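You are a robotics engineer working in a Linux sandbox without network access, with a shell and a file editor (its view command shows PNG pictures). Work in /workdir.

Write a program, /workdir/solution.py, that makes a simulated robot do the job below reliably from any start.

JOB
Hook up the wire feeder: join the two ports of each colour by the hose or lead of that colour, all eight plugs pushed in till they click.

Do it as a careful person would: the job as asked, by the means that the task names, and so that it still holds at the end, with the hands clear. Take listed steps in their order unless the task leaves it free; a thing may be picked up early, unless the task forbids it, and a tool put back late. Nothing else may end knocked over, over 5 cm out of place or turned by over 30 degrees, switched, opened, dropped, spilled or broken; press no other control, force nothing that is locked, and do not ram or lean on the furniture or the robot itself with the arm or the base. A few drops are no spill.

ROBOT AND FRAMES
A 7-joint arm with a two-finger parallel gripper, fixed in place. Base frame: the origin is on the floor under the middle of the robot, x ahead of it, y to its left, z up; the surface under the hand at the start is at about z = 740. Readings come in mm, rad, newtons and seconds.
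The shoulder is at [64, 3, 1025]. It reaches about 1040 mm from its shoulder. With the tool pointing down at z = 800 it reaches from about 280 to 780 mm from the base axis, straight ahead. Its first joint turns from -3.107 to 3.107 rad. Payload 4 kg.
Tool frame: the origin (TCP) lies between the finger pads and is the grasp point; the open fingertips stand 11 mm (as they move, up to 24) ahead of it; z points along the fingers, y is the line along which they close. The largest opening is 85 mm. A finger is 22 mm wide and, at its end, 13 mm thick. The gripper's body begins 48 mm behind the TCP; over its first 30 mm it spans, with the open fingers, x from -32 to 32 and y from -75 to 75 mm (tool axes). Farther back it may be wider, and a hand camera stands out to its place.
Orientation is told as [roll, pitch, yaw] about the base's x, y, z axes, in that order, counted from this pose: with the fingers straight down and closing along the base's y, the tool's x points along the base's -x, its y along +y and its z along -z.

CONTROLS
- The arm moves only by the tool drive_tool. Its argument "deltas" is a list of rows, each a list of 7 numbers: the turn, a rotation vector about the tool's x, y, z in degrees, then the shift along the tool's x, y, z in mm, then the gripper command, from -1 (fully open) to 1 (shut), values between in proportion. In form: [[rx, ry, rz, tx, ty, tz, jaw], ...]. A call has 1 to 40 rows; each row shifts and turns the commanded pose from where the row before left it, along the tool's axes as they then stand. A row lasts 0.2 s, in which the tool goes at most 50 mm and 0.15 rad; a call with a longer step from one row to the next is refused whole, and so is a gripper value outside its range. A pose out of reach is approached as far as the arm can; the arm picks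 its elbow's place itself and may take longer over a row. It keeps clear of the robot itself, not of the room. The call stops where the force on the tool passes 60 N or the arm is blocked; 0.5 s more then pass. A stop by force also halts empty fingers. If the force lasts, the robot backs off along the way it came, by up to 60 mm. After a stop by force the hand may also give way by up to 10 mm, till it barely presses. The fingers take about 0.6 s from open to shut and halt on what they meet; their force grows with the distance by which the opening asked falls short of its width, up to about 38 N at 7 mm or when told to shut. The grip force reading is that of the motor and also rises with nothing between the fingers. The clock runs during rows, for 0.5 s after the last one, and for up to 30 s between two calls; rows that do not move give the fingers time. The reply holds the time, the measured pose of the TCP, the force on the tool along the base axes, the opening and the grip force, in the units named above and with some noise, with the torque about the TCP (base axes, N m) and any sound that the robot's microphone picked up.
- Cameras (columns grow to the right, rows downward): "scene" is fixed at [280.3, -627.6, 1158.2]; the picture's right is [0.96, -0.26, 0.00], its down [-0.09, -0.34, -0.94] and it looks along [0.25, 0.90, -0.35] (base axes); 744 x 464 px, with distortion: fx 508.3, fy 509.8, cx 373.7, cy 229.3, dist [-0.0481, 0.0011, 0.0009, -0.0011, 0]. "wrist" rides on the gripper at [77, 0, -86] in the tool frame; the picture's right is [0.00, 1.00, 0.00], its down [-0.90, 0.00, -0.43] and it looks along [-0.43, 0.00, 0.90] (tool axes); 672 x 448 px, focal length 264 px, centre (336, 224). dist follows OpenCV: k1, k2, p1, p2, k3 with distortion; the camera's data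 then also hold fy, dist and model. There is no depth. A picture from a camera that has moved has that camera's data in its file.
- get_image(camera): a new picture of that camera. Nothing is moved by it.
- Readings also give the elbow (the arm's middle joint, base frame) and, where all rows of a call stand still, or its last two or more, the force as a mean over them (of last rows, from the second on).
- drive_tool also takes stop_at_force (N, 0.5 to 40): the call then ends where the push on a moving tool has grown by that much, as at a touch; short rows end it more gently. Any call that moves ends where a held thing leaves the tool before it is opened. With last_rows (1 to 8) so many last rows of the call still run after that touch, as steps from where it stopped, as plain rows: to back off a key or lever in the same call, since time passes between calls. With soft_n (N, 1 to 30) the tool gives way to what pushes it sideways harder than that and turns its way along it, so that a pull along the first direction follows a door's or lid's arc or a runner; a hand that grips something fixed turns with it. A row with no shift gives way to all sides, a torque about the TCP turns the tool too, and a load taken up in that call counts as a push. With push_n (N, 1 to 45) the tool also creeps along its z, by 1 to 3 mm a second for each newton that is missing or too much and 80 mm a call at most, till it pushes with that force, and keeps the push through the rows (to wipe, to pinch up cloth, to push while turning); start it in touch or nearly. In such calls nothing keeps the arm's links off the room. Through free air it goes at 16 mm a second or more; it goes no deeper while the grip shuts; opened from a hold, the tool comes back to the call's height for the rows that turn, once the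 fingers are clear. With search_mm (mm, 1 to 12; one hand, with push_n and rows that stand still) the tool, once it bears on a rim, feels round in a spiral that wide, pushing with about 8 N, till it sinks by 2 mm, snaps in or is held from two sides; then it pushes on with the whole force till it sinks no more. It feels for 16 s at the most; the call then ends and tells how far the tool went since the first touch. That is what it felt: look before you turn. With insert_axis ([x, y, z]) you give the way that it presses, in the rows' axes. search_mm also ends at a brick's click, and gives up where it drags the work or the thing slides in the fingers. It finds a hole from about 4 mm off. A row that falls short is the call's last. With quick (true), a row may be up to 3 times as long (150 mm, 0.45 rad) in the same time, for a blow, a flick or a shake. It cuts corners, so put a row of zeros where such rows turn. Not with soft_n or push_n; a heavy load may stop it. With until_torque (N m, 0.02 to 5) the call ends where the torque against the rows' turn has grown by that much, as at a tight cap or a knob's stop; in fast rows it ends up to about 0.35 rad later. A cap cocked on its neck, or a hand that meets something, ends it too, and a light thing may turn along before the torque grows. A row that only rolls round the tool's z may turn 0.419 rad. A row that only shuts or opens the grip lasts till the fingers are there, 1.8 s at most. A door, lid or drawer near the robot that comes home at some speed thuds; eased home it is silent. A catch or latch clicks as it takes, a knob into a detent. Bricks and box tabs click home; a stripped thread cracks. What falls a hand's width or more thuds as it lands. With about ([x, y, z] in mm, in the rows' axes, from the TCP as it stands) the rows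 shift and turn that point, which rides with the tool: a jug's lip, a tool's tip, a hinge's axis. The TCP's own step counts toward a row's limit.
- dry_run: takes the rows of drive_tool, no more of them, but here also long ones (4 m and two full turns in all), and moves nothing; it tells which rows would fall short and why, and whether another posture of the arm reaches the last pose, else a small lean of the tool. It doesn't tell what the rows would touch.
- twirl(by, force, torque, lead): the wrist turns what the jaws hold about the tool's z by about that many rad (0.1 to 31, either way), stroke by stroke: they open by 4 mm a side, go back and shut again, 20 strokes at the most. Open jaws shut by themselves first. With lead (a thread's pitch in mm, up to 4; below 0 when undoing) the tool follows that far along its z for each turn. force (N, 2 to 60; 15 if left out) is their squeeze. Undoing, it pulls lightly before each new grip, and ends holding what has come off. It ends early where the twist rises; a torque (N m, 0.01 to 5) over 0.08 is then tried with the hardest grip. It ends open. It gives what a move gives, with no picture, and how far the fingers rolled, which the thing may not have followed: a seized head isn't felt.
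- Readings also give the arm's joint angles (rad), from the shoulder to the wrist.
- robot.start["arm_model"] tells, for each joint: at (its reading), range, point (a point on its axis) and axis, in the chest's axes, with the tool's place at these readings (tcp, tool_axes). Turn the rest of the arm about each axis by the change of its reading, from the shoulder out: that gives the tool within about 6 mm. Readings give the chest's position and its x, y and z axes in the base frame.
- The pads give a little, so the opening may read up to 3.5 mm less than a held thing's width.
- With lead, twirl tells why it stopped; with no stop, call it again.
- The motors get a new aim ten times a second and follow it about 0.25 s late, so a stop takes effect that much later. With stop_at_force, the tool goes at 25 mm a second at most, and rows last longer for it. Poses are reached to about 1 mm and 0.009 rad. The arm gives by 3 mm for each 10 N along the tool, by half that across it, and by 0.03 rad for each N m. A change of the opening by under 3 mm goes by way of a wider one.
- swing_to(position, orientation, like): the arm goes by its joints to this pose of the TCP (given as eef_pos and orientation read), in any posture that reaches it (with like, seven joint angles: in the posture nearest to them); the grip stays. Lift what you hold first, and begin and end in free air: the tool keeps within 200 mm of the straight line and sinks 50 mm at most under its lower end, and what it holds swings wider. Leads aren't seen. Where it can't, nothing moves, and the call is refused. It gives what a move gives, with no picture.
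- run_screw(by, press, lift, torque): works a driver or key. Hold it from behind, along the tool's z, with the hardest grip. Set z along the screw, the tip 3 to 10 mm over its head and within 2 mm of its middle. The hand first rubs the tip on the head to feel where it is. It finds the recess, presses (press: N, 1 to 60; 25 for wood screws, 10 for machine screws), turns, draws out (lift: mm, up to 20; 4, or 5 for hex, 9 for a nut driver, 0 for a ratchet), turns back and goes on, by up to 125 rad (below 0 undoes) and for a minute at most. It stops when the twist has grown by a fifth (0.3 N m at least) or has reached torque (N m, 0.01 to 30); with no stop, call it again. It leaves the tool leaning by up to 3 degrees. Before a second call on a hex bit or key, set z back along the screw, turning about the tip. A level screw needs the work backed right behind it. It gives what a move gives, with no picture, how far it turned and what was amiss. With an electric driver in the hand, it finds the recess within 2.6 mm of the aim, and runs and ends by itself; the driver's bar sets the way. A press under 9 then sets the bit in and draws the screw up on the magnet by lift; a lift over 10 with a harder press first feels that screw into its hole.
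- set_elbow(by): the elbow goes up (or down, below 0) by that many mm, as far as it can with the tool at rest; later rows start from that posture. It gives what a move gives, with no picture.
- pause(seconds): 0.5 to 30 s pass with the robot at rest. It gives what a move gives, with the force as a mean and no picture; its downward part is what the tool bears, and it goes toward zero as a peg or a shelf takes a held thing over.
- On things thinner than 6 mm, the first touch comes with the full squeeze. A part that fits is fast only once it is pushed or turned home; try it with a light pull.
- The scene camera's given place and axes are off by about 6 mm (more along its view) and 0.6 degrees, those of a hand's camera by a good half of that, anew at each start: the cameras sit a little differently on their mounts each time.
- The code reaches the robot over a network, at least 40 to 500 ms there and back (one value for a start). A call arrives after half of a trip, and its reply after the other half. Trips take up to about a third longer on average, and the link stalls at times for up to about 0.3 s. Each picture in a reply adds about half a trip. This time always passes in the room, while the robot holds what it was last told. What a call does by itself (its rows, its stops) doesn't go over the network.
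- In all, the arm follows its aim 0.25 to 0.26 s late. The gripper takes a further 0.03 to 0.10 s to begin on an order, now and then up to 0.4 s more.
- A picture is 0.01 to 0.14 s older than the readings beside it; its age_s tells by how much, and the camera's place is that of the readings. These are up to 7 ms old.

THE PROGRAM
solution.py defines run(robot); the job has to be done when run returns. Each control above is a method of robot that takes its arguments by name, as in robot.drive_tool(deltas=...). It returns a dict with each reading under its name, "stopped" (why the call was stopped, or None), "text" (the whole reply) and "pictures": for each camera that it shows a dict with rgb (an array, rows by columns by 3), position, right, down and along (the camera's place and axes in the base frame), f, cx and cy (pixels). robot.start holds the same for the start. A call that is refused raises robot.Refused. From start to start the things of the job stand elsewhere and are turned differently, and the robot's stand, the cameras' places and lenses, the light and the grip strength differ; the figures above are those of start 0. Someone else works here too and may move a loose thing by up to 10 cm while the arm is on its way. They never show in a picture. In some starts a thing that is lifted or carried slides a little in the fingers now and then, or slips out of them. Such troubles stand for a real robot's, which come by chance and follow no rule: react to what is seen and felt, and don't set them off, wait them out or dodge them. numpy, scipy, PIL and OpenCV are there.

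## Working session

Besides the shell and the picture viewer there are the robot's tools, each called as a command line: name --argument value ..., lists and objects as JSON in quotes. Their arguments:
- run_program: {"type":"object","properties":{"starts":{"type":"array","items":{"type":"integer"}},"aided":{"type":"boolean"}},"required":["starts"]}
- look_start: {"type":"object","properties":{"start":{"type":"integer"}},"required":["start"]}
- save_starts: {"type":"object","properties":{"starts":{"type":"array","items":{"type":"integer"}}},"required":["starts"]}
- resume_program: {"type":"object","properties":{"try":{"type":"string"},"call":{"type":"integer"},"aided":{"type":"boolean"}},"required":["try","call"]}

Start 0 reads:
time_s: 0.0
eef_pos: [459.9, -13.9, 1019.1]
orientation: [0.0, -0.002, -0.002]
force: [0.1, 0.2, -0.3]
ft_torque: [-0.01, -0.01, 0.01]
opening: 85.1
gripper_force: 0.1
joint angles: [2.169, -0.754, 1.497, 1.689, 0.754, 1.534, 2.409]
elbow: [228.6, -227.2, 1335.4]
chest position: [-0.1, 0.0, 1024.8]
chest axes: [[1.0, 0.0, 0.0], [0.0, 1.0, 0.0], [0.0, 0.0, 1.0]]
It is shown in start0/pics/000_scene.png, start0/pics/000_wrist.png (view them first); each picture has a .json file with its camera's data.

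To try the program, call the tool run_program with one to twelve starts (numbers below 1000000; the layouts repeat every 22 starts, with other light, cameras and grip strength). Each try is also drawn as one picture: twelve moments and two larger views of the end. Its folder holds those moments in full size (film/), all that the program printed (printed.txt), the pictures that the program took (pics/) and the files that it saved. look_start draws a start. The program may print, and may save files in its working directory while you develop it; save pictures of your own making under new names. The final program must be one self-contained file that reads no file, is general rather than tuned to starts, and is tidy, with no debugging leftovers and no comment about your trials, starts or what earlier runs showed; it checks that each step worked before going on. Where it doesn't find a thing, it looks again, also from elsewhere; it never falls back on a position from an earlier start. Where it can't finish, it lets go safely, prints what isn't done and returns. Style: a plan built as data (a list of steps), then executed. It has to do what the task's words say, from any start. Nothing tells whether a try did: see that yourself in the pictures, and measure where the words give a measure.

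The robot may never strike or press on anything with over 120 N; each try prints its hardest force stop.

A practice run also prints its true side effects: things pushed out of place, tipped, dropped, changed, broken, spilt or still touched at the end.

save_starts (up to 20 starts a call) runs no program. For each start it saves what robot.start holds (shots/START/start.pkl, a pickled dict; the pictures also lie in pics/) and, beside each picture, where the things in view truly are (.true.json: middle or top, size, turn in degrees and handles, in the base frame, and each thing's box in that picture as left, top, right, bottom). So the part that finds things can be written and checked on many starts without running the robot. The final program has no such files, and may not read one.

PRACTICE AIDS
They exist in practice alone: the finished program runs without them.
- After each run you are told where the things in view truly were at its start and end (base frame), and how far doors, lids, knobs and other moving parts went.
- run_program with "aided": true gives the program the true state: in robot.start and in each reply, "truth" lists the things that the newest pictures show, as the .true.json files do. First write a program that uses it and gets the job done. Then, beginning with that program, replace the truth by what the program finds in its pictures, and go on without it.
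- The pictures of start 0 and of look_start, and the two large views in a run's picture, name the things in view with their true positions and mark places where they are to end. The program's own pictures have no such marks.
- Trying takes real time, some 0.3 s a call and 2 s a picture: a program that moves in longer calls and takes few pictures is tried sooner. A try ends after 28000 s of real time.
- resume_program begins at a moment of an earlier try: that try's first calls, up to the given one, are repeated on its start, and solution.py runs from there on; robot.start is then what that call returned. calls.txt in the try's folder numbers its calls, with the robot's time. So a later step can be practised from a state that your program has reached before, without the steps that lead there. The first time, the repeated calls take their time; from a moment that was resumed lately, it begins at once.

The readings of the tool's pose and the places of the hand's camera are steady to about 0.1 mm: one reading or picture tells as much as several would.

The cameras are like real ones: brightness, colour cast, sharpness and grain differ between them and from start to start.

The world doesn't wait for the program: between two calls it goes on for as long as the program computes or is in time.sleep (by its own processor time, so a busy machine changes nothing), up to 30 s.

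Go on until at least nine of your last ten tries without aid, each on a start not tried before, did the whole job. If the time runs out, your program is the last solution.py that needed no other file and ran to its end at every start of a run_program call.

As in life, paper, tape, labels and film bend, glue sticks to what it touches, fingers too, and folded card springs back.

```bash
cd /workdir; ls -laR . | head -50; cat start0/pics/*.json; nproc; free -g; python3 -V
```

```text
.:
total 16
drwxr-xr-x  4 agent agent 4096 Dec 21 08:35 .
drwxr-xr-x 22 root  root  4096 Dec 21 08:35 ..
drwxr-xr-x  2 agent agent 4096 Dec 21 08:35 pics
drwxr-xr-x  3 agent agent 4096 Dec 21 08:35 start0

./pics:
total 8
drwxr-xr-x 2 agent agent 4096 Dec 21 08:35 .
drwxr-xr-x 4 agent agent 4096 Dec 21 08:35 ..

./start0:
total 12
drwxr-xr-x 3 agent agent 4096 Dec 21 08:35 .
drwxr-xr-x 4 agent agent 4096 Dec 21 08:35 ..
drwxr-xr-x 2 agent agent 4096 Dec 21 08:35 pics

./start0/pics:
total 800
drwxr-xr-x 2 agent agent   4096 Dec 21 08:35 .
drwxr-xr-x 3 agent agent   4096 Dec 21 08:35 ..
-rw-r--r-- 1 agent agent    274 Jan  1  1970 000_scene.json
-rw-r--r-- 1 agent agent 439090 Jan  1  1970 000_scene.png
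-rw-r--r-- 1 agent agent    193 Jan  1  1970 000_wrist.json
-rw-r--r-- 1 agent agent 356825 Jan  1  1970 000_wrist.png
{"position": [280.3, -627.6, 1158.2], "right": [0.9643, -0.2649, 0.0], "down": [-0.094, -0.3421, -0.935], "along": [0.2476, 0.9016, -0.3548], "f": 508.3, "cx": 373.7, "cy": 229.3, "fy": 509.8, "dist": [-0.0481, 0.0011, 0.0009, -0.0011, 0], "model": "radial", "age_s": 0.046}{"position": [383.3, -14.0, 1105.2], "right": [0.0013, 1.0, 0.0008], "down": [0.9024, -0.0015, 0.4308], "along": [0.4308, 0.0001, -0.9024], "f": 263.9, "cx": 336.0, "cy": 224.0, "age_s": 0.047}2
               total        used        free      shared  buff/cache   available
Mem:               3           0           3           0           0           3
Swap:              0           0           0
Python 3.13.15
```

View /workdir/start0/pics/000_scene.png

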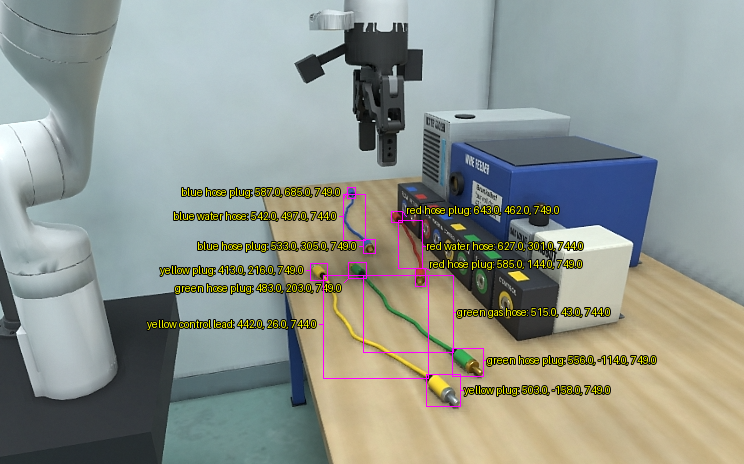

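View /workdir/start0/pics/000_wrist.png

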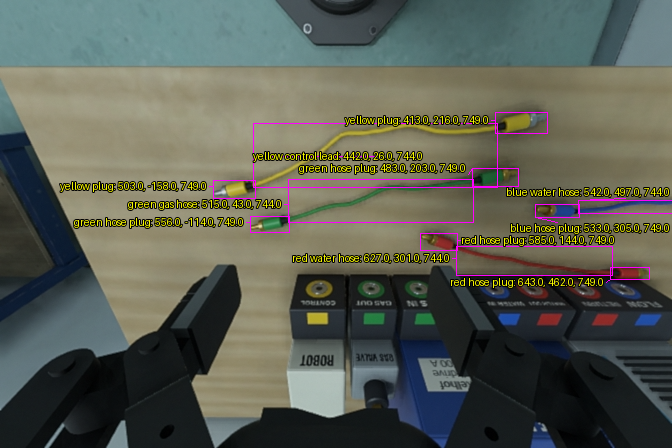

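save_starts --starts '[0,1,2,3,4,5,6,7,8,9,10,11,12,13,14,15,16,17,18,19]'

```text
shots/0: start.pkl, pics/000_scene.true.json, pics/000_wrist.true.json
shots/1: start.pkl, pics/000_scene.true.json, pics/000_wrist.true.json
shots/2: start.pkl, pics/000_scene.true.json, pics/000_wrist.true.json
shots/3: start.pkl, pics/000_scene.true.json, pics/000_wrist.true.json
shots/4: start.pkl, pics/000_scene.true.json, pics/000_wrist.true.json
shots/5: start.pkl, pics/000_scene.true.json, pics/000_wrist.true.json
shots/6: start.pkl, pics/000_scene.true.json, pics/000_wrist.true.json
shots/7: start.pkl, pics/000_scene.true.json, pics/000_wrist.true.json
shots/8: start.pkl, pics/000_scene.true.json, pics/000_wrist.true.json
shots/9: start.pkl, pics/000_scene.true.json, pics/000_wrist.true.json
shots/10: start.pkl, pics/000_scene.true.json, pics/000_wrist.true.json
shots/11: start.pkl, pics/000_scene.true.json, pics/000_wrist.true.json
shots/12: start.pkl, pics/000_scene.true.json, pics/000_wrist.true.json
shots/13: start.pkl, pics/000_scene.true.json, pics/000_wrist.true.json
shots/14: start.pkl, pics/000_scene.true.json, pics/000_wrist.true.json
shots/15: start.pkl, pics/000_scene.true.json, pics/000_wrist.true.json
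shots/16: start.pkl, pics/000_scene.true.json, pics/000_wrist.true.json
shots/17: start.pkl, pics/000_scene.true.json, pics/000_wrist.true.json
shots/18: start.pkl, pics/000_scene.true.json, pics/000_wrist.true.json
shots/19: start.pkl, pics/000_scene.true.json, pics/000_wrist.true.json
```

look_start --start 1

```text
time_s: 0.0
eef_pos: [273.3, 369.8, 1070.7]
orientation: [0.0, 0.0, 0.0]
force: [-0.6, -0.8, -0.3]
ft_torque: [0.03, 0.02, 0.0]
opening: 85.2
gripper_force: 0.0
joint angles: [1.019, 0.281, -0.037, 1.445, 0.01, 1.415, 2.087]
elbow: [127.4, 94.9, 1427.2]
chest position: [0.1, 0.1, 1024.8]
chest axes: [[1.0, 0.0, 0.0], [0.0, 1.0, 0.0], [0.0, 0.0, 1.0]]
pictures: runs/002_start1/pics/000_scene.png, runs/002_start1/pics/000_wrist.png
```

```bash
cd /workdir; ls -R shots/0; cat shots/0/pics/000_scene.true.json; echo; cat shots/0/pics/000_wrist.true.json; python3 -c "
import pickle
d=pickle.load(open('shots/0/start.pkl','rb'))
for k,v in d.items():
    if k=='pictures':
        for c,p in v.items(): print(c,{a:(b if a!='rgb' else b.shape) for a,b in p.items()})
    else: print(k,v)
"; pip list 2>/dev/null
```

```text
shots/0:
pics
start.pkl

shots/0/pics:
000_scene.json
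000_scene.png
000_scene.true.json
000_wrist.json
000_wrist.png
000_wrist.true.json
{"time_s": 0.0, "things": [{"name": "red water hose", "centre": [627.0, 301.0, 744.0], "corners": [[595.0, 170.0, 749.0], [643.0, 434.0, 749.0], [643.0, 434.0, 749.0], [595.0, 170.0, 749.0]], "top_z": 749.0, "box": [398, 220, 422, 268]}, {"name": "red hose plug", "centre": [643.0, 462.0, 749.0], "size": [18.0, 18.0, 59.0], "yaw": -1.0, "tilt": 90, "foot_top_z": [736.0, 761.0], "box": [391, 211, 402, 222]}, {"name": "red hose plug", "centre": [585.0, 144.0, 749.0], "size": [18.0, 18.0, 59.0], "yaw": 160.0, "tilt": 90, "foot_top_z": [736.0, 761.0], "box": [415, 268, 425, 286]}, {"name": "blue water hose", "centre": [542.0, 497.0, 744.0], "corners": [[535.0, 332.0, 749.0], [583.0, 658.0, 749.0], [583.0, 658.0, 749.0], [535.0, 332.0, 749.0]], "top_z": 749.0, "box": [343, 194, 365, 240]}, {"name": "blue hose plug", "centre": [587.0, 685.0, 749.0], "size": [18.0, 18.0, 59.0], "yaw": -8.0, "tilt": 90, "foot_top_z": [740.0, 758.0], "box": [347, 187, 355, 198]}, {"name": "blue hose plug", "centre": [533.0, 305.0, 749.0], "size": [18.0, 18.0, 59.0], "yaw": 177.0, "tilt": 90, "foot_top_z": [740.0, 758.0], "box": [363, 239, 375, 253]}, {"name": "green gas hose", "centre": [515.0, 43.0, 744.0], "corners": [[550.0, -87.0, 749.0], [550.0, -87.0, 749.0], [489.0, 176.0, 749.0], [489.0, 176.0, 749.0]], "top_z": 749.0, "box": [363, 275, 453, 352]}, {"name": "green hose plug", "centre": [483.0, 203.0, 749.0], "size": [18.0, 18.0, 59.0], "yaw": 13.0, "tilt": 90, "foot_top_z": [740.0, 758.0], "box": [348, 262, 366, 278]}, {"name": "green hose plug", "centre": [556.0, -114.0, 749.0], "size": [18.0, 18.0, 59.0], "yaw": -167.0, "tilt": 90, "foot_top_z": [740.0, 758.0], "box": [452, 348, 483, 376]}, {"name": "yellow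 control lead", "centre": [442.0, 26.0, 744.0], "corners": [[496.0, -131.0, 749.0], [496.0, -131.0, 749.0], [420.0, 190.0, 749.0], [420.0, 190.0, 749.0]], "top_z": 749.0, "box": [323, 275, 428, 378]}, {"name": "yellow plug", "centre": [413.0, 216.0, 749.0], "size": [18.0, 18.0, 59.0], "yaw": 13.0, "tilt": 90, "foot_top_z": [740.0, 758.0], "box": [310, 263, 327, 280]}, {"name": "yellow plug", "centre": [503.0, -158.0, 749.0], "size": [18.0, 18.0, 59.0], "yaw": -167.0, "tilt": 90, "foot_top_z": [740.0, 758.0], "box": [426, 374, 460, 406]}]}
{"time_s": 0.0, "things": [{"name": "red water hose", "centre": [627.0, 301.0, 744.0], "corners": [[595.0, 170.0, 749.0], [643.0, 434.0, 749.0], [643.0, 434.0, 749.0], [595.0, 170.0, 749.0]], "top_z": 749.0, "box": [456, 246, 612, 275]}, {"name": "red hose plug", "centre": [643.0, 462.0, 749.0], "size": [18.0, 18.0, 59.0], "yaw": -1.0, "tilt": 90, "foot_top_z": [736.0, 761.0], "box": [610, 267, 649, 279]}, {"name": "red hose plug", "centre": [585.0, 144.0, 749.0], "size": [18.0, 18.0, 59.0], "yaw": 160.0, "tilt": 90, "foot_top_z": [736.0, 761.0], "box": [420, 233, 457, 250]}, {"name": "blue water hose", "centre": [542.0, 497.0, 744.0], "corners": [[535.0, 332.0, 749.0], [583.0, 658.0, 749.0], [583.0, 658.0, 749.0], [535.0, 332.0, 749.0]], "top_z": 749.0, "box": [578, 200, 672, 213]}, {"name": "blue hose plug", "centre": [587.0, 685.0, 749.0], "size": [18.0, 18.0, 59.0], "yaw": -8.0, "tilt": 90, "foot_top_z": [740.0, 758.0]}, {"name": "blue hose plug", "centre": [533.0, 305.0, 749.0], "size": [18.0, 18.0, 59.0], "yaw": 177.0, "tilt": 90, "foot_top_z": [740.0, 758.0], "box": [535, 204, 579, 217]}, {"name": "green gas hose", "centre": [515.0, 43.0, 744.0], "corners": [[550.0, -87.0, 749.0], [550.0, -87.0, 749.0], [489.0, 176.0, 749.0], [489.0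, 176.0, 749.0]], "top_z": 749.0, "box": [288, 179, 473, 222]}, {"name": "green hose plug", "centre": [483.0, 203.0, 749.0], "size": [18.0, 18.0, 59.0], "yaw": 13.0, "tilt": 90, "foot_top_z": [740.0, 758.0], "box": [472, 168, 518, 186]}, {"name": "green hose plug", "centre": [556.0, -114.0, 749.0], "size": [18.0, 18.0, 59.0], "yaw": -167.0, "tilt": 90, "foot_top_z": [740.0, 758.0], "box": [250, 216, 289, 232]}, {"name": "yellow control lead", "centre": [442.0, 26.0, 744.0], "corners": [[496.0, -131.0, 749.0], [496.0, -131.0, 749.0], [420.0, 190.0, 749.0], [420.0, 190.0, 749.0]], "top_z": 749.0, "box": [253, 123, 497, 187]}, {"name": "yellow plug", "centre": [413.0, 216.0, 749.0], "size": [18.0, 18.0, 59.0], "yaw": 13.0, "tilt": 90, "foot_top_z": [740.0, 758.0], "box": [495, 112, 547, 133]}, {"name": "yellow plug", "centre": [503.0, -158.0, 749.0], "size": [18.0, 18.0, 59.0], "yaw": -167.0, "tilt": 90, "foot_top_z": [740.0, 758.0], "box": [213, 180, 255, 198]}]}stopped None
text time_s: 0.0
eef_pos: [459.9, -13.9, 1019.1]
orientation: [0.0, -0.002, -0.002]
force: [0.1, 0.2, -0.3]
ft_torque: [-0.01, -0.01, 0.01]
opening: 85.1
gripper_force: 0.1
joint angles: [2.169, -0.754, 1.497, 1.689, 0.754, 1.534, 2.409]
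elbow: [228.6, -227.2, 1335.4]
chest position: [-0.1, 0.0, 1024.8]
chest axes: [[1.0, 0.0, 0.0], [0.0, 1.0, 0.0], [0.0, 0.0, 1.0]]
time_s 0.0
eef_pos [459.9, -13.9, 1019.1]
orientation [0.0, -0.002, -0.002]
force [0.1, 0.2, -0.3]
ft_torque [-0.01, -0.01, 0.01]
opening 85.1
gripper_force 0.1
joint angles [2.169, -0.754, 1.497, 1.689, 0.754, 1.534, 2.409]
elbow [228.6, -227.2, 1335.4]
chest position [-0.1, 0.0, 1024.8]
chest axes [[1.0, 0.0, 0.0], [0.0, 1.0, 0.0], [0.0, 0.0, 1.0]]
scene {'position': array([ 280.3, -627.6, 1158.2]), 'right': array([ 0.9643, -0.2649,  0.    ]), 'down': array([-0.094 , -0.3421, -0.935 ]), 'along': array([ 0.2476,  0.9016, -0.3548]), 'f': 508.3, 'cx': 373.7, 'cy': 229.3, 'fy': 509.8, 'dist': array([-0.0481,  0.0011,  0.0009, -0.0011,  0.    ]), 'model': 'radial', 'age_s': 0.046, 'rgb': (464, 744, 3)}
wrist {'position': array([ 383.3,  -14. , 1105.2]), 'right': array([1.3e-03, 1.0e+00, 8.0e-04]), 'down': array([ 0.9024, -0.0015,  0.4308]), 'along': array([ 4.308e-01,  1.000e-04, -9.024e-01]), 'f': 263.9, 'cx': 336.0, 'cy': 224.0, 'age_s': 0.047, 'rgb': (448, 672, 3)}
arm_model {'at': [2.16962, -0.75468, 1.49767, 1.68896, 0.75346, 1.53362, 2.40786], 'range': [[-3.05433, 3.05433], [-2.19911, 2.19911], [-3.05433, 3.05433], [0.03491, 2.53073], [-3.05433, 3.05433], [-2.04204, 2.04204], [-3.05433, 3.05433]], 'point': [[60.0, 0.0, -128.4], [64.4, 3.0, 0.0], [150.9, -112.4, 153.3], [229.2, -227.9, 310.9], [381.0, -85.0, 307.7], [459.6, -14.1, 303.8], [459.6, -13.9, 136.4]], 'axis': [[0.0, 0.0, 1.0], [-0.826, -0.5637, 0.0], [-0.3862, 0.5659, -0.7284], [-0.4698, 0.559, 0.6833], [-0.7428, -0.6686, 0.0363], [-0.669, 0.7432, -0.0006], [-0.0011, -0.0002, 1.0]], 'slides': [False, False, False, False, False, False, False], 'tcp': [459.8, -13.9, -5.7], 'tool_axes':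 [[-1.0, 0.0009, -0.0011], [0.0009, 1.0, 0.0002], [0.0011, 0.0002, -1.0]]}
```

View /workdir/runs/002_start1/pics/000_scene.png

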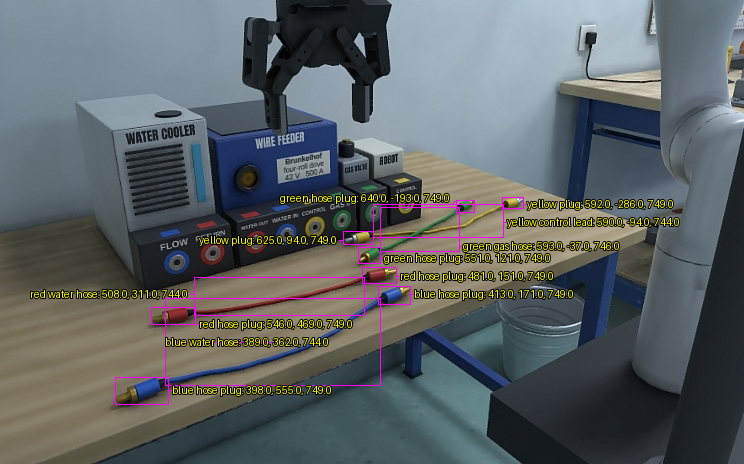

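save_starts --starts '[20,21,22,23]'

```text
shots/20: start.pkl, pics/000_scene.true.json, pics/000_wrist.true.json
shots/21: start.pkl, pics/000_scene.true.json, pics/000_wrist.true.json
shots/22: start.pkl, pics/000_scene.true.json, pics/000_wrist.true.json
shots/23: start.pkl, pics/000_scene.true.json, pics/000_wrist.true.json
```

```bash
cd /workdir; mkdir -p v; cat > mont.py <<'E'
import pickle,numpy as np,cv2,json
from PIL import Image
for cam in ['scene','wrist']:
  for g in range(4):
    ims=[]
    for s in range(g*6,g*6+6):
        d=pickle.load(open(f'shots/{s}/start.pkl','rb'))
        im=np.ascontiguousarray(d['pictures'][cam]['rgb']).copy()
        cv2.putText(im,str(s),(10,30),0,1,(255,0,255),2)
        ims.append(im)
    m=np.vstack([np.hstack(ims[i:i+2]) for i in (0,2,4)])
    Image.fromarray(m).save(f'v/m_{cam}_{g}.png')
for s in range(24):
    d=pickle.load(open(f'shots/{s}/start.pkl','rb'))
    print(s,d['eef_pos'],d['orientation'],d['pictures']['scene']['position'],d['pictures']['wrist']['f'],d['pictures']['wrist'].get('dist'),d['joint angles'], d['arm_model']['point'][1], d['chest position'])
    t=json.load(open(f'shots/{s}/pics/000_scene.true.json'))['things']
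    print('    ',[(x['name'][:3],x['centre'],x['yaw']) for x in t if 'plug' in x['name']], set(x['name'] for x in t if 'plug' not in x['name'] and 'hose' not in x['name']))
E
python3 mont.py
```

```text
0 [459.9, -13.9, 1019.1] [0.0, -0.002, -0.002] [ 280.3 -627.6 1158.2] 263.9 None [2.169, -0.754, 1.497, 1.689, 0.754, 1.534, 2.409] [64.4, 3.0, 0.0] [-0.1, 0.0, 1024.8]
     [('red', [643.0, 462.0, 749.0], -1.0), ('red', [585.0, 144.0, 749.0], 160.0), ('blu', [587.0, 685.0, 749.0], -8.0), ('blu', [533.0, 305.0, 749.0], 177.0), ('gre', [483.0, 203.0, 749.0], 13.0), ('gre', [556.0, -114.0, 749.0], -167.0), ('yel', [413.0, 216.0, 749.0], 13.0), ('yel', [503.0, -158.0, 749.0], -167.0)] {'yellow control lead'}
1 [273.3, 369.8, 1070.7] [0.0, 0.0, 0.0] [-234.3  669.7 1195.1] 263.9 None [1.019, 0.281, -0.037, 1.445, 0.01, 1.415, 2.087] [64.6, -2.8, 0.0] [0.1, 0.1, 1024.8]
     [('red', [546.0, 469.0, 749.0], -12.0), ('red', [481.0, 151.0, 749.0], 168.0), ('blu', [398.0, 555.0, 749.0], 2.0), ('blu', [413.0, 171.0, 749.0], -178.0), ('gre', [551.0, 121.0, 749.0], 19.0), ('gre', [640.0, -193.0, 749.0], -167.0), ('yel', [625.0, 94.0, 749.0], -5.0), ('yel', [592.0, -286.0, 749.0], 176.0)] {'yellow control lead'}
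2 [522.9, -161.6, 1031.2] [0.0, 0.0, 0.0] [-233.8  734.8 1278.5] 263.9 None [0.103, 0.504, 0.737, 1.346, -0.335, 1.415, -2.52] [60.5, -5.3, 0.0] [0.2, 0.2, 1024.6]
     [('red', [576.0, 598.0, 749.0], 8.0), ('red', [620.0, 276.0, 749.0], -172.0), ('blu', [489.0, 659.0, 749.0], 9.0), ('blu', [547.0, 278.0, 749.0], -171.0), ('gre', [625.0, 129.0, 749.0], 2.0), ('gre', [639.0, -196.0, 749.0], -178.0), ('yel', [461.0, 155.0, 749.0], -5.0), ('yel', [430.0, -229.0, 749.0], 175.0)] {'yellow control lead'}
3 [442.4, 124.6, 1045.4] [0.0, 0.0, 0.0] [-206.8  731.4 1190.7] 263.9 None [-0.433, 0.426, -1.096, 1.566, 0.384, 1.386, 2.443] [57.7, -4.9, 0.0] [0.2, -0.1, 1024.7]
     [('red', [590.0, 485.0, 749.0], 5.0), ('red', [618.0, 161.0, 749.0], -175.0), ('blu', [538.0, 582.0, 749.0], -13.0), ('blu', [451.0, 207.0, 749.0], 167.0), ('gre', [571.0, 130.0, 749.0], 12.0), ('gre', [639.0, -188.0, 749.0], -168.0), ('yel', [509.0, 110.0, 749.0], -2.0), ('yel', [495.0, -275.0, 749.0], 178.0)] {'yellow control lead'}
4 [220.8, 304.5, 1104.6] [0.0, 0.0, 0.0] [ 266.4  246.5 1872.5] 263.9 None [1.079, 0.075, -0.003, 1.592, 0.0, 1.475, 2.059] [64.7, -2.5, 0.0] [0.1, -0.2, 1024.7]
     [('red', [540.0, 524.0, 749.0], 6.0), ('red', [576.0, 201.0, 749.0], -174.0), ('blu', [465.0, 641.0, 749.0], 7.0), ('blu', [513.0, 259.0, 749.0], -173.0), ('gre', [454.0, 265.0, 749.0], 17.0), ('gre', [550.0, -46.0, 749.0], -163.0), ('yel', [469.0, 129.0, 749.0], 14.0), ('yel', [559.0, -246.0, 749.0], -167.0)] {'yellow control lead'}
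5 [431.7, -149.8, 1103.8] [0.0, 0.0, 0.0] [ 207.3  363.  1767.1] 263.9 None [0.08, 0.222, 0.607, 1.452, -0.126, 1.506, -2.618] [60.4, -5.4, 0.0] [0.0, 0.1, 1024.8]
     [('red', [597.0, 554.0, 749.0], -4.0), ('red', [571.0, 230.0, 749.0], 176.0), ('blu', [478.0, 522.0, 749.0], -11.0), ('blu', [402.0, 145.0, 749.0], 169.0), ('gre', [583.0, 149.0, 749.0], 8.0), ('gre', [626.0, -173.0, 749.0], -172.0), ('yel', [514.0, 217.0, 749.0], -15.0), ('yel', [416.0, -155.0, 749.0], 165.0)] {'yellow control lead'}
6 [219.4, 358.2, 1118.2] [0.0, 0.0, 0.0] [ 704.2 -688.  1135.8] 263.9 None [1.145, 0.187, -0.005, 1.417, 0.002, 1.538, 1.991] [64.9, -2.2, 0.0] [0.1, -0.0, 1024.7]
     [('red', [299.0, 414.0, 749.0], 24.0), ('red', [433.0, 118.0, 749.0], -156.0), ('blu', [89.0, 473.0, 749.0], 45.0), ('blu', [359.0, 198.0, 749.0], -136.0), ('gre', [578.0, 221.0, 749.0], 55.0), ('gre', [844.0, 35.0, 749.0], -125.0), ('yel', [451.0, 278.0, 749.0], 62.0), ('yel', [792.0, 99.0, 749.0], -118.0)] {'yellow control lead'}
7 [424.2, 177.1, 1017.3] [0.0, 0.0, 0.0] [ 593.3    5.2 1869.4] 263.9 None [-0.051, 0.335, -0.679, 1.632, 0.22, 1.253, 2.471] [59.7, -5.4, 0.0] [-0.1, -0.2, 1024.7]
     [('red', [617.0, 600.0, 749.0], -14.0), ('red', [536.0, 285.0, 749.0], 166.0), ('blu', [436.0, 565.0, 749.0], -5.0), ('blu', [405.0, 181.0, 749.0], 175.0), ('gre', [564.0, 107.0, 749.0], -8.0), ('gre', [519.0, -215.0, 749.0], 172.0), ('yel', [485.0, 148.0, 749.0], -12.0), ('yel', [406.0, -229.0, 749.0], 168.0)] {'yellow control lead'}
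8 [299.6, 348.8, 1101.2] [0.002, 0.0, 0.0] [-307.4  543.6 1189.7] 263.9 None [1.023, 0.26, 0.079, 1.375, -0.021, 1.504, 2.197] [64.6, -2.8, 0.0] [0.1, -0.0, 1024.9]
     [('red', [664.0, 531.0, 749.0], -16.0), ('red', [573.0, 219.0, 749.0], 164.0), ('blu', [425.0, 523.0, 749.0], -2.0), ('blu', [410.0, 138.0, 749.0], 178.0), ('gre', [491.0, 166.0, 749.0], 0.0), ('gre', [491.0, -159.0, 749.0], 180.0), ('yel', [623.0, 178.0, 749.0], 4.0), ('yel', [649.0, -206.0, 749.0], -176.0)] {'yellow control lead'}
9 [458.3, 39.1, 1058.7] [0.0, 0.0, 0.0] [-289.7  666.6 1213.3] 263.9 None [-0.654, 0.407, -1.093, 1.538, 0.363, 1.419, 2.681] [56.7, -4.3, 0.0] [0.0, -0.1, 1024.8]
     [('red', [574.0, 612.0, 749.0], 3.0), ('red', [589.0, 287.0, 749.0], -177.0), ('blu', [435.0, 625.0, 749.0], 17.0), ('blu', [544.0, 256.0, 749.0], -164.0), ('gre', [608.0, 97.0, 749.0], 6.0), ('gre', [641.0, -226.0, 749.0], -174.0), ('yel', [436.0, 270.0, 749.0], 16.0), ('yel', [539.0, -101.0, 749.0], -164.0)] {'yellow control lead'}
10 [392.1, 240.3, 1117.8] [0.0, 0.0, 0.0] [ 295.4 -141.  1757.3] 263.9 None [0.504, 0.236, -0.157, 1.36, 0.037, 1.548, 2.484] [62.6, -4.7, 0.0] [-0.1, 0.1, 1024.7]
     [('red', [245.0, 519.0, 749.0], 41.0), ('red', [460.0, 276.0, 749.0], -139.0), ('blu', [165.0, 450.0, 749.0], 43.0), ('blu', [426.0, 167.0, 749.0], -137.0), ('gre', [539.0, 232.0, 749.0], 45.0), ('gre', [770.0, 3.0, 749.0], -135.0), ('yel', [367.0, 167.0, 749.0], 56.0), ('yel', [686.0, -49.0, 749.0], -124.0)] {'yellow control lead'}
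11 [459.7, 20.2, 1049.8] [0.0, 0.0, -0.002] [ 169.1 -620.7 1194.4] 263.9 None [-0.794, 0.785, -1.686, 1.56, 0.784, 1.658, 2.29] [56.2, -3.8, 0.0] [-0.1, -0.0, 1024.8]
     [('red', [688.0, 611.0, 749.0], -15.0), ('red', [603.0, 298.0, 749.0], 165.0), ('blu', [499.0, 529.0, 749.0], -15.0), ('blu', [396.0, 158.0, 749.0], 165.0), ('gre', [581.0, 163.0, 749.0], 9.0), ('gre', [632.0, -158.0, 749.0], -171.0), ('yel', [465.0, 271.0, 749.0], 6.0), ('yel', [502.0, -112.0, 749.0], -175.0)] {'yellow control lead'}
12 [270.6, 372.0, 1017.9] [0.0, 0.0, 0.0] [ 268.3  345.1 1943.6] 263.9 None [1.044, 0.311, -0.012, 1.576, 0.003, 1.255, 2.084] [64.6, -2.7, 0.0] [-0.0, 0.1, 1024.8]
     [('red', [564.0, 488.0, 749.0], 9.0), ('red', [614.0, 167.0, 749.0], -171.0), ('blu', [684.0, 711.0, 749.0], -9.0), ('blu', [622.0, 331.0, 749.0], 171.0), ('gre', [488.0, 251.0, 749.0], -11.0), ('gre', [426.0, -68.0, 749.0], 169.0), ('yel', [539.0, 101.0, 749.0], 5.0), ('yel', [570.0, -283.0, 749.0], -175.0)] {'yellow control lead'}
13 [547.8, -8.6, 1013.0] [0.0, 0.0, 0.0] [ 173.7 -689.  1093.8] 263.9 None [-0.611, 0.703, -1.141, 1.353, 0.632, 1.473, 2.651] [56.9, -4.4, 0.0] [0.2, 0.1, 1024.8]
     [('red', [568.0, 618.0, 749.0], 6.0), ('red', [603.0, 295.0, 749.0], -174.0), ('blu', [503.0, 663.0, 749.0], 0.0), ('blu', [506.0, 278.0, 749.0], -180.0), ('gre', [570.0, 166.0, 749.0], -1.0), ('gre', [565.0, -159.0, 749.0], 179.0), ('yel', [452.0, 121.0, 749.0], 17.0), ('yel', [564.0, -247.0, 749.0], -163.0)] {'yellow control lead'}
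14 [479.9, 44.0, 1047.2] [0.0, 0.0, 0.001] [ 586.2  730.1 2148.5] 263.9 None [-0.597, 0.48, -1.091, 1.497, 0.428, 1.422, 2.63] [57.0, -4.4, 0.0] [-0.0, -0.1, 1024.8]
     [('red', [611.0, 534.0, 749.0], -7.0), ('red', [570.0, 211.0, 749.0], 173.0), ('blu', [502.0, 659.0, 749.0], -4.0), ('blu', [478.0, 275.0, 749.0], 176.0), ('gre', [470.0, 153.0, 749.0], 22.0), ('gre', [592.0, -149.0, 749.0], -158.0), ('yel', [626.0, 128.0, 749.0], -3.0), ('yel', [607.0, -257.0, 749.0], 177.0)] {'yellow control lead'}
15 [477.0, 237.1, 1095.0] [0.0, 0.0, 0.0] [ 152.  -647.2 1097.3] 263.9 None [0.262, 0.44, -0.431, 1.178, 0.178, 1.56, 2.484] [61.4, -5.2, 0.0] [0.1, 0.0, 1024.7]
     [('red', [596.0, 518.0, 749.0], 4.0), ('red', [618.0, 194.0, 749.0], -176.0), ('blu', [476.0, 541.0, 749.0], -1.0), ('blu', [471.0, 156.0, 749.0], 179.0), ('gre', [619.0, 113.0, 749.0], -6.0), ('gre', [583.0, -210.0, 749.0], 174.0), ('yel', [549.0, 214.0, 749.0], -5.0), ('yel', [512.0, -169.0, 749.0], 174.0)] {'yellow control lead'}
16 [368.9, 256.6, 1012.9] [0.0, 0.0, 0.0] [ 761.  -612.8 1114.8] 263.9 None [0.496, 0.271, -0.251, 1.662, 0.072, 1.218, 2.379] [62.6, -4.7, 0.0] [0.1, -0.1, 1024.9]
     [('red', [227.0, 516.0, 749.0], 49.0), ('red', [473.0, 303.0, 749.0], -131.0), ('blu', [100.0, 391.0, 749.0], 57.0), ('blu', [421.0, 179.0, 749.0], -124.0), ('gre', [522.0, 230.0, 749.0], 49.0), ('gre', [768.0, 18.0, 749.0], -131.0), ('yel', [334.0, 197.0, 749.0], 40.0), ('yel', [583.0, -97.0, 749.0], -140.0)] {'yellow control lead'}
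17 [463.1, -89.6, 1078.2] [0.0, 0.0, 0.0] [ 434.6 -758.9 1126.5] 263.9 None [0.169, 0.255, 0.52, 1.485, -0.127, 1.435, -2.787] [60.9, -5.3, 0.0] [0.0, 0.0, 1024.9]
     [('red', [237.0, 602.0, 749.0], 42.0), ('red', [453.0, 359.0, 749.0], -138.0), ('blu', [180.0, 578.0, 749.0], 38.0), ('blu', [418.0, 275.0, 749.0], -142.0), ('gre', [378.0, 219.0, 749.0], 57.0), ('gre', [650.0, 42.0, 749.0], -123.0), ('yel', [517.0, 178.0, 749.0], 59.0), ('yel', [846.0, -21.0, 749.0], -121.0)] {'yellow control lead'}
18 [302.8, 346.1, 1042.2] [0.0, 0.0, 0.0] [ 255.1  129.  1849.5] 263.9 None [0.937, 0.284, -0.026, 1.534, 0.007, 1.323, 2.178] [64.3, -3.2, 0.0] [-0.2, -0.1, 1024.9]
     [('red', [666.0, 607.0, 749.0], -12.0), ('red', [597.0, 290.0, 749.0], 168.0), ('blu', [521.0, 665.0, 749.0], 2.0), ('blu', [533.0, 280.0, 749.0], -178.0), ('gre', [571.0, 157.0, 749.0], 3.0), ('gre', [588.0, -168.0, 749.0], -177.0), ('yel', [502.0, 178.0, 749.0], -13.0), ('yel', [418.0, -198.0, 749.0], 167.0)] {'yellow control lead'}
19 [253.8, 383.5, 1067.3] [0.0, 0.0, 0.0] [ 481.  -647.3 1423. ] 263.9 None [1.061, 0.29, -0.054, 1.445, 0.016, 1.407, 2.026] [64.7, -2.6, 0.0] [-0.2, -0.1, 1024.8]
     [('red', [219.0, 512.0, 749.0], 46.0), ('red', [455.0, 289.0, 749.0], -134.0), ('blu', [289.0, 263.0, 749.0], 42.0), ('blu', [512.0, -55.0, 749.0], -150.0), ('gre', [357.0, 257.0, 749.0], 35.0), ('gre', [561.0, 6.0, 749.0], -138.0), ('yel', [504.0, 219.0, 749.0], 46.0), ('yel', [783.0, -47.0, 749.0], -134.0)] {'yellow control lead'}
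20 [452.8, 300.6, 1064.1] [0.0, 0.0, 0.0] [ -76.7  807.2 1444.6] 263.9 None [0.576, 0.452, -0.126, 1.218, 0.056, 1.475, 2.445] [62.9, -4.5, 0.0] [0.1, -0.1, 1024.9]
     [('red', [474.0, 489.0, 749.0], -12.0), ('red', [407.0, 171.0, 749.0], 168.0), ('blu', [584.0, 632.0, 749.0], -7.0), ('blu', [534.0, 250.0, 749.0], 173.0), ('gre', [439.0, 271.0, 749.0], 11.0), ('gre', [499.0, -48.0, 749.0], -169.0), ('yel', [487.0, 244.0, 749.0], 15.0), ('yel', [587.0, -128.0, 749.0], -165.0)] {'yellow control lead'}
21 [407.8, 306.3, 1100.6] [0.0, 0.0, 0.0] [ 414.5 -727.5 1217.8] 263.9 None [0.703, 0.363, -0.023, 1.234, 0.009, 1.545, 2.416] [63.5, -4.1, 0.0] [-0.3, 0.2, 1024.7]
     [('red', [278.0, 602.0, 749.0], 31.0), ('red', [446.0, 324.0, 749.0], -149.0), ('blu', [146.0, 462.0, 749.0], 46.0), ('blu', [423.0, 195.0, 749.0], -134.0), ('gre', [506.0, 249.0, 749.0], 53.0), ('gre', [765.0, 52.0, 749.0], -127.0), ('yel', [411.0, 118.0, 749.0], 58.0), ('yel', [737.0, -86.0, 749.0], -122.0)] {'yellow control lead'}
22 [467.3, 247.7, 1045.3] [0.0, 0.0, 0.0] [ 187.4 -612.8 1101.5] 263.9 None [0.318, 0.436, -0.361, 1.33, 0.152, 1.401, 2.468] [61.7, -5.1, 0.0] [0.1, 0.1, 1024.9]
     [('red', [643.0, 461.0, 749.0], -1.0), ('red', [585.0, 143.0, 749.0], 160.0), ('blu', [587.0, 685.0, 749.0], -8.0), ('blu', [533.0, 304.0, 749.0], 177.0), ('gre', [483.0, 203.0, 749.0], 13.0), ('gre', [556.0, -114.0, 749.0], -167.0), ('yel', [413.0, 216.0, 749.0], 13.0), ('yel', [503.0, -158.0, 749.0], -167.0)] {'yellow control lead'}
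23 [434.9, -149.3, 1056.0] [0.0, 0.0, 0.0] [-279.9  622.5 1151.9] 263.9 None [-0.019, 0.239, 0.468, 1.573, -0.11, 1.356, -2.644] [59.9, -5.4, 0.0] [-0.0, -0.1, 1024.6]
     [('red', [546.0, 469.0, 749.0], -12.0), ('red', [481.0, 151.0, 749.0], 168.0), ('blu', [398.0, 555.0, 749.0], 2.0), ('blu', [413.0, 171.0, 749.0], -178.0), ('gre', [552.0, 121.0, 749.0], 19.0), ('gre', [640.0, -193.0, 749.0], -167.0), ('yel', [625.0, 94.0, 749.0], -5.0), ('yel', [592.0, -287.0, 749.0], 176.0)] {'yellow control lead'}
```

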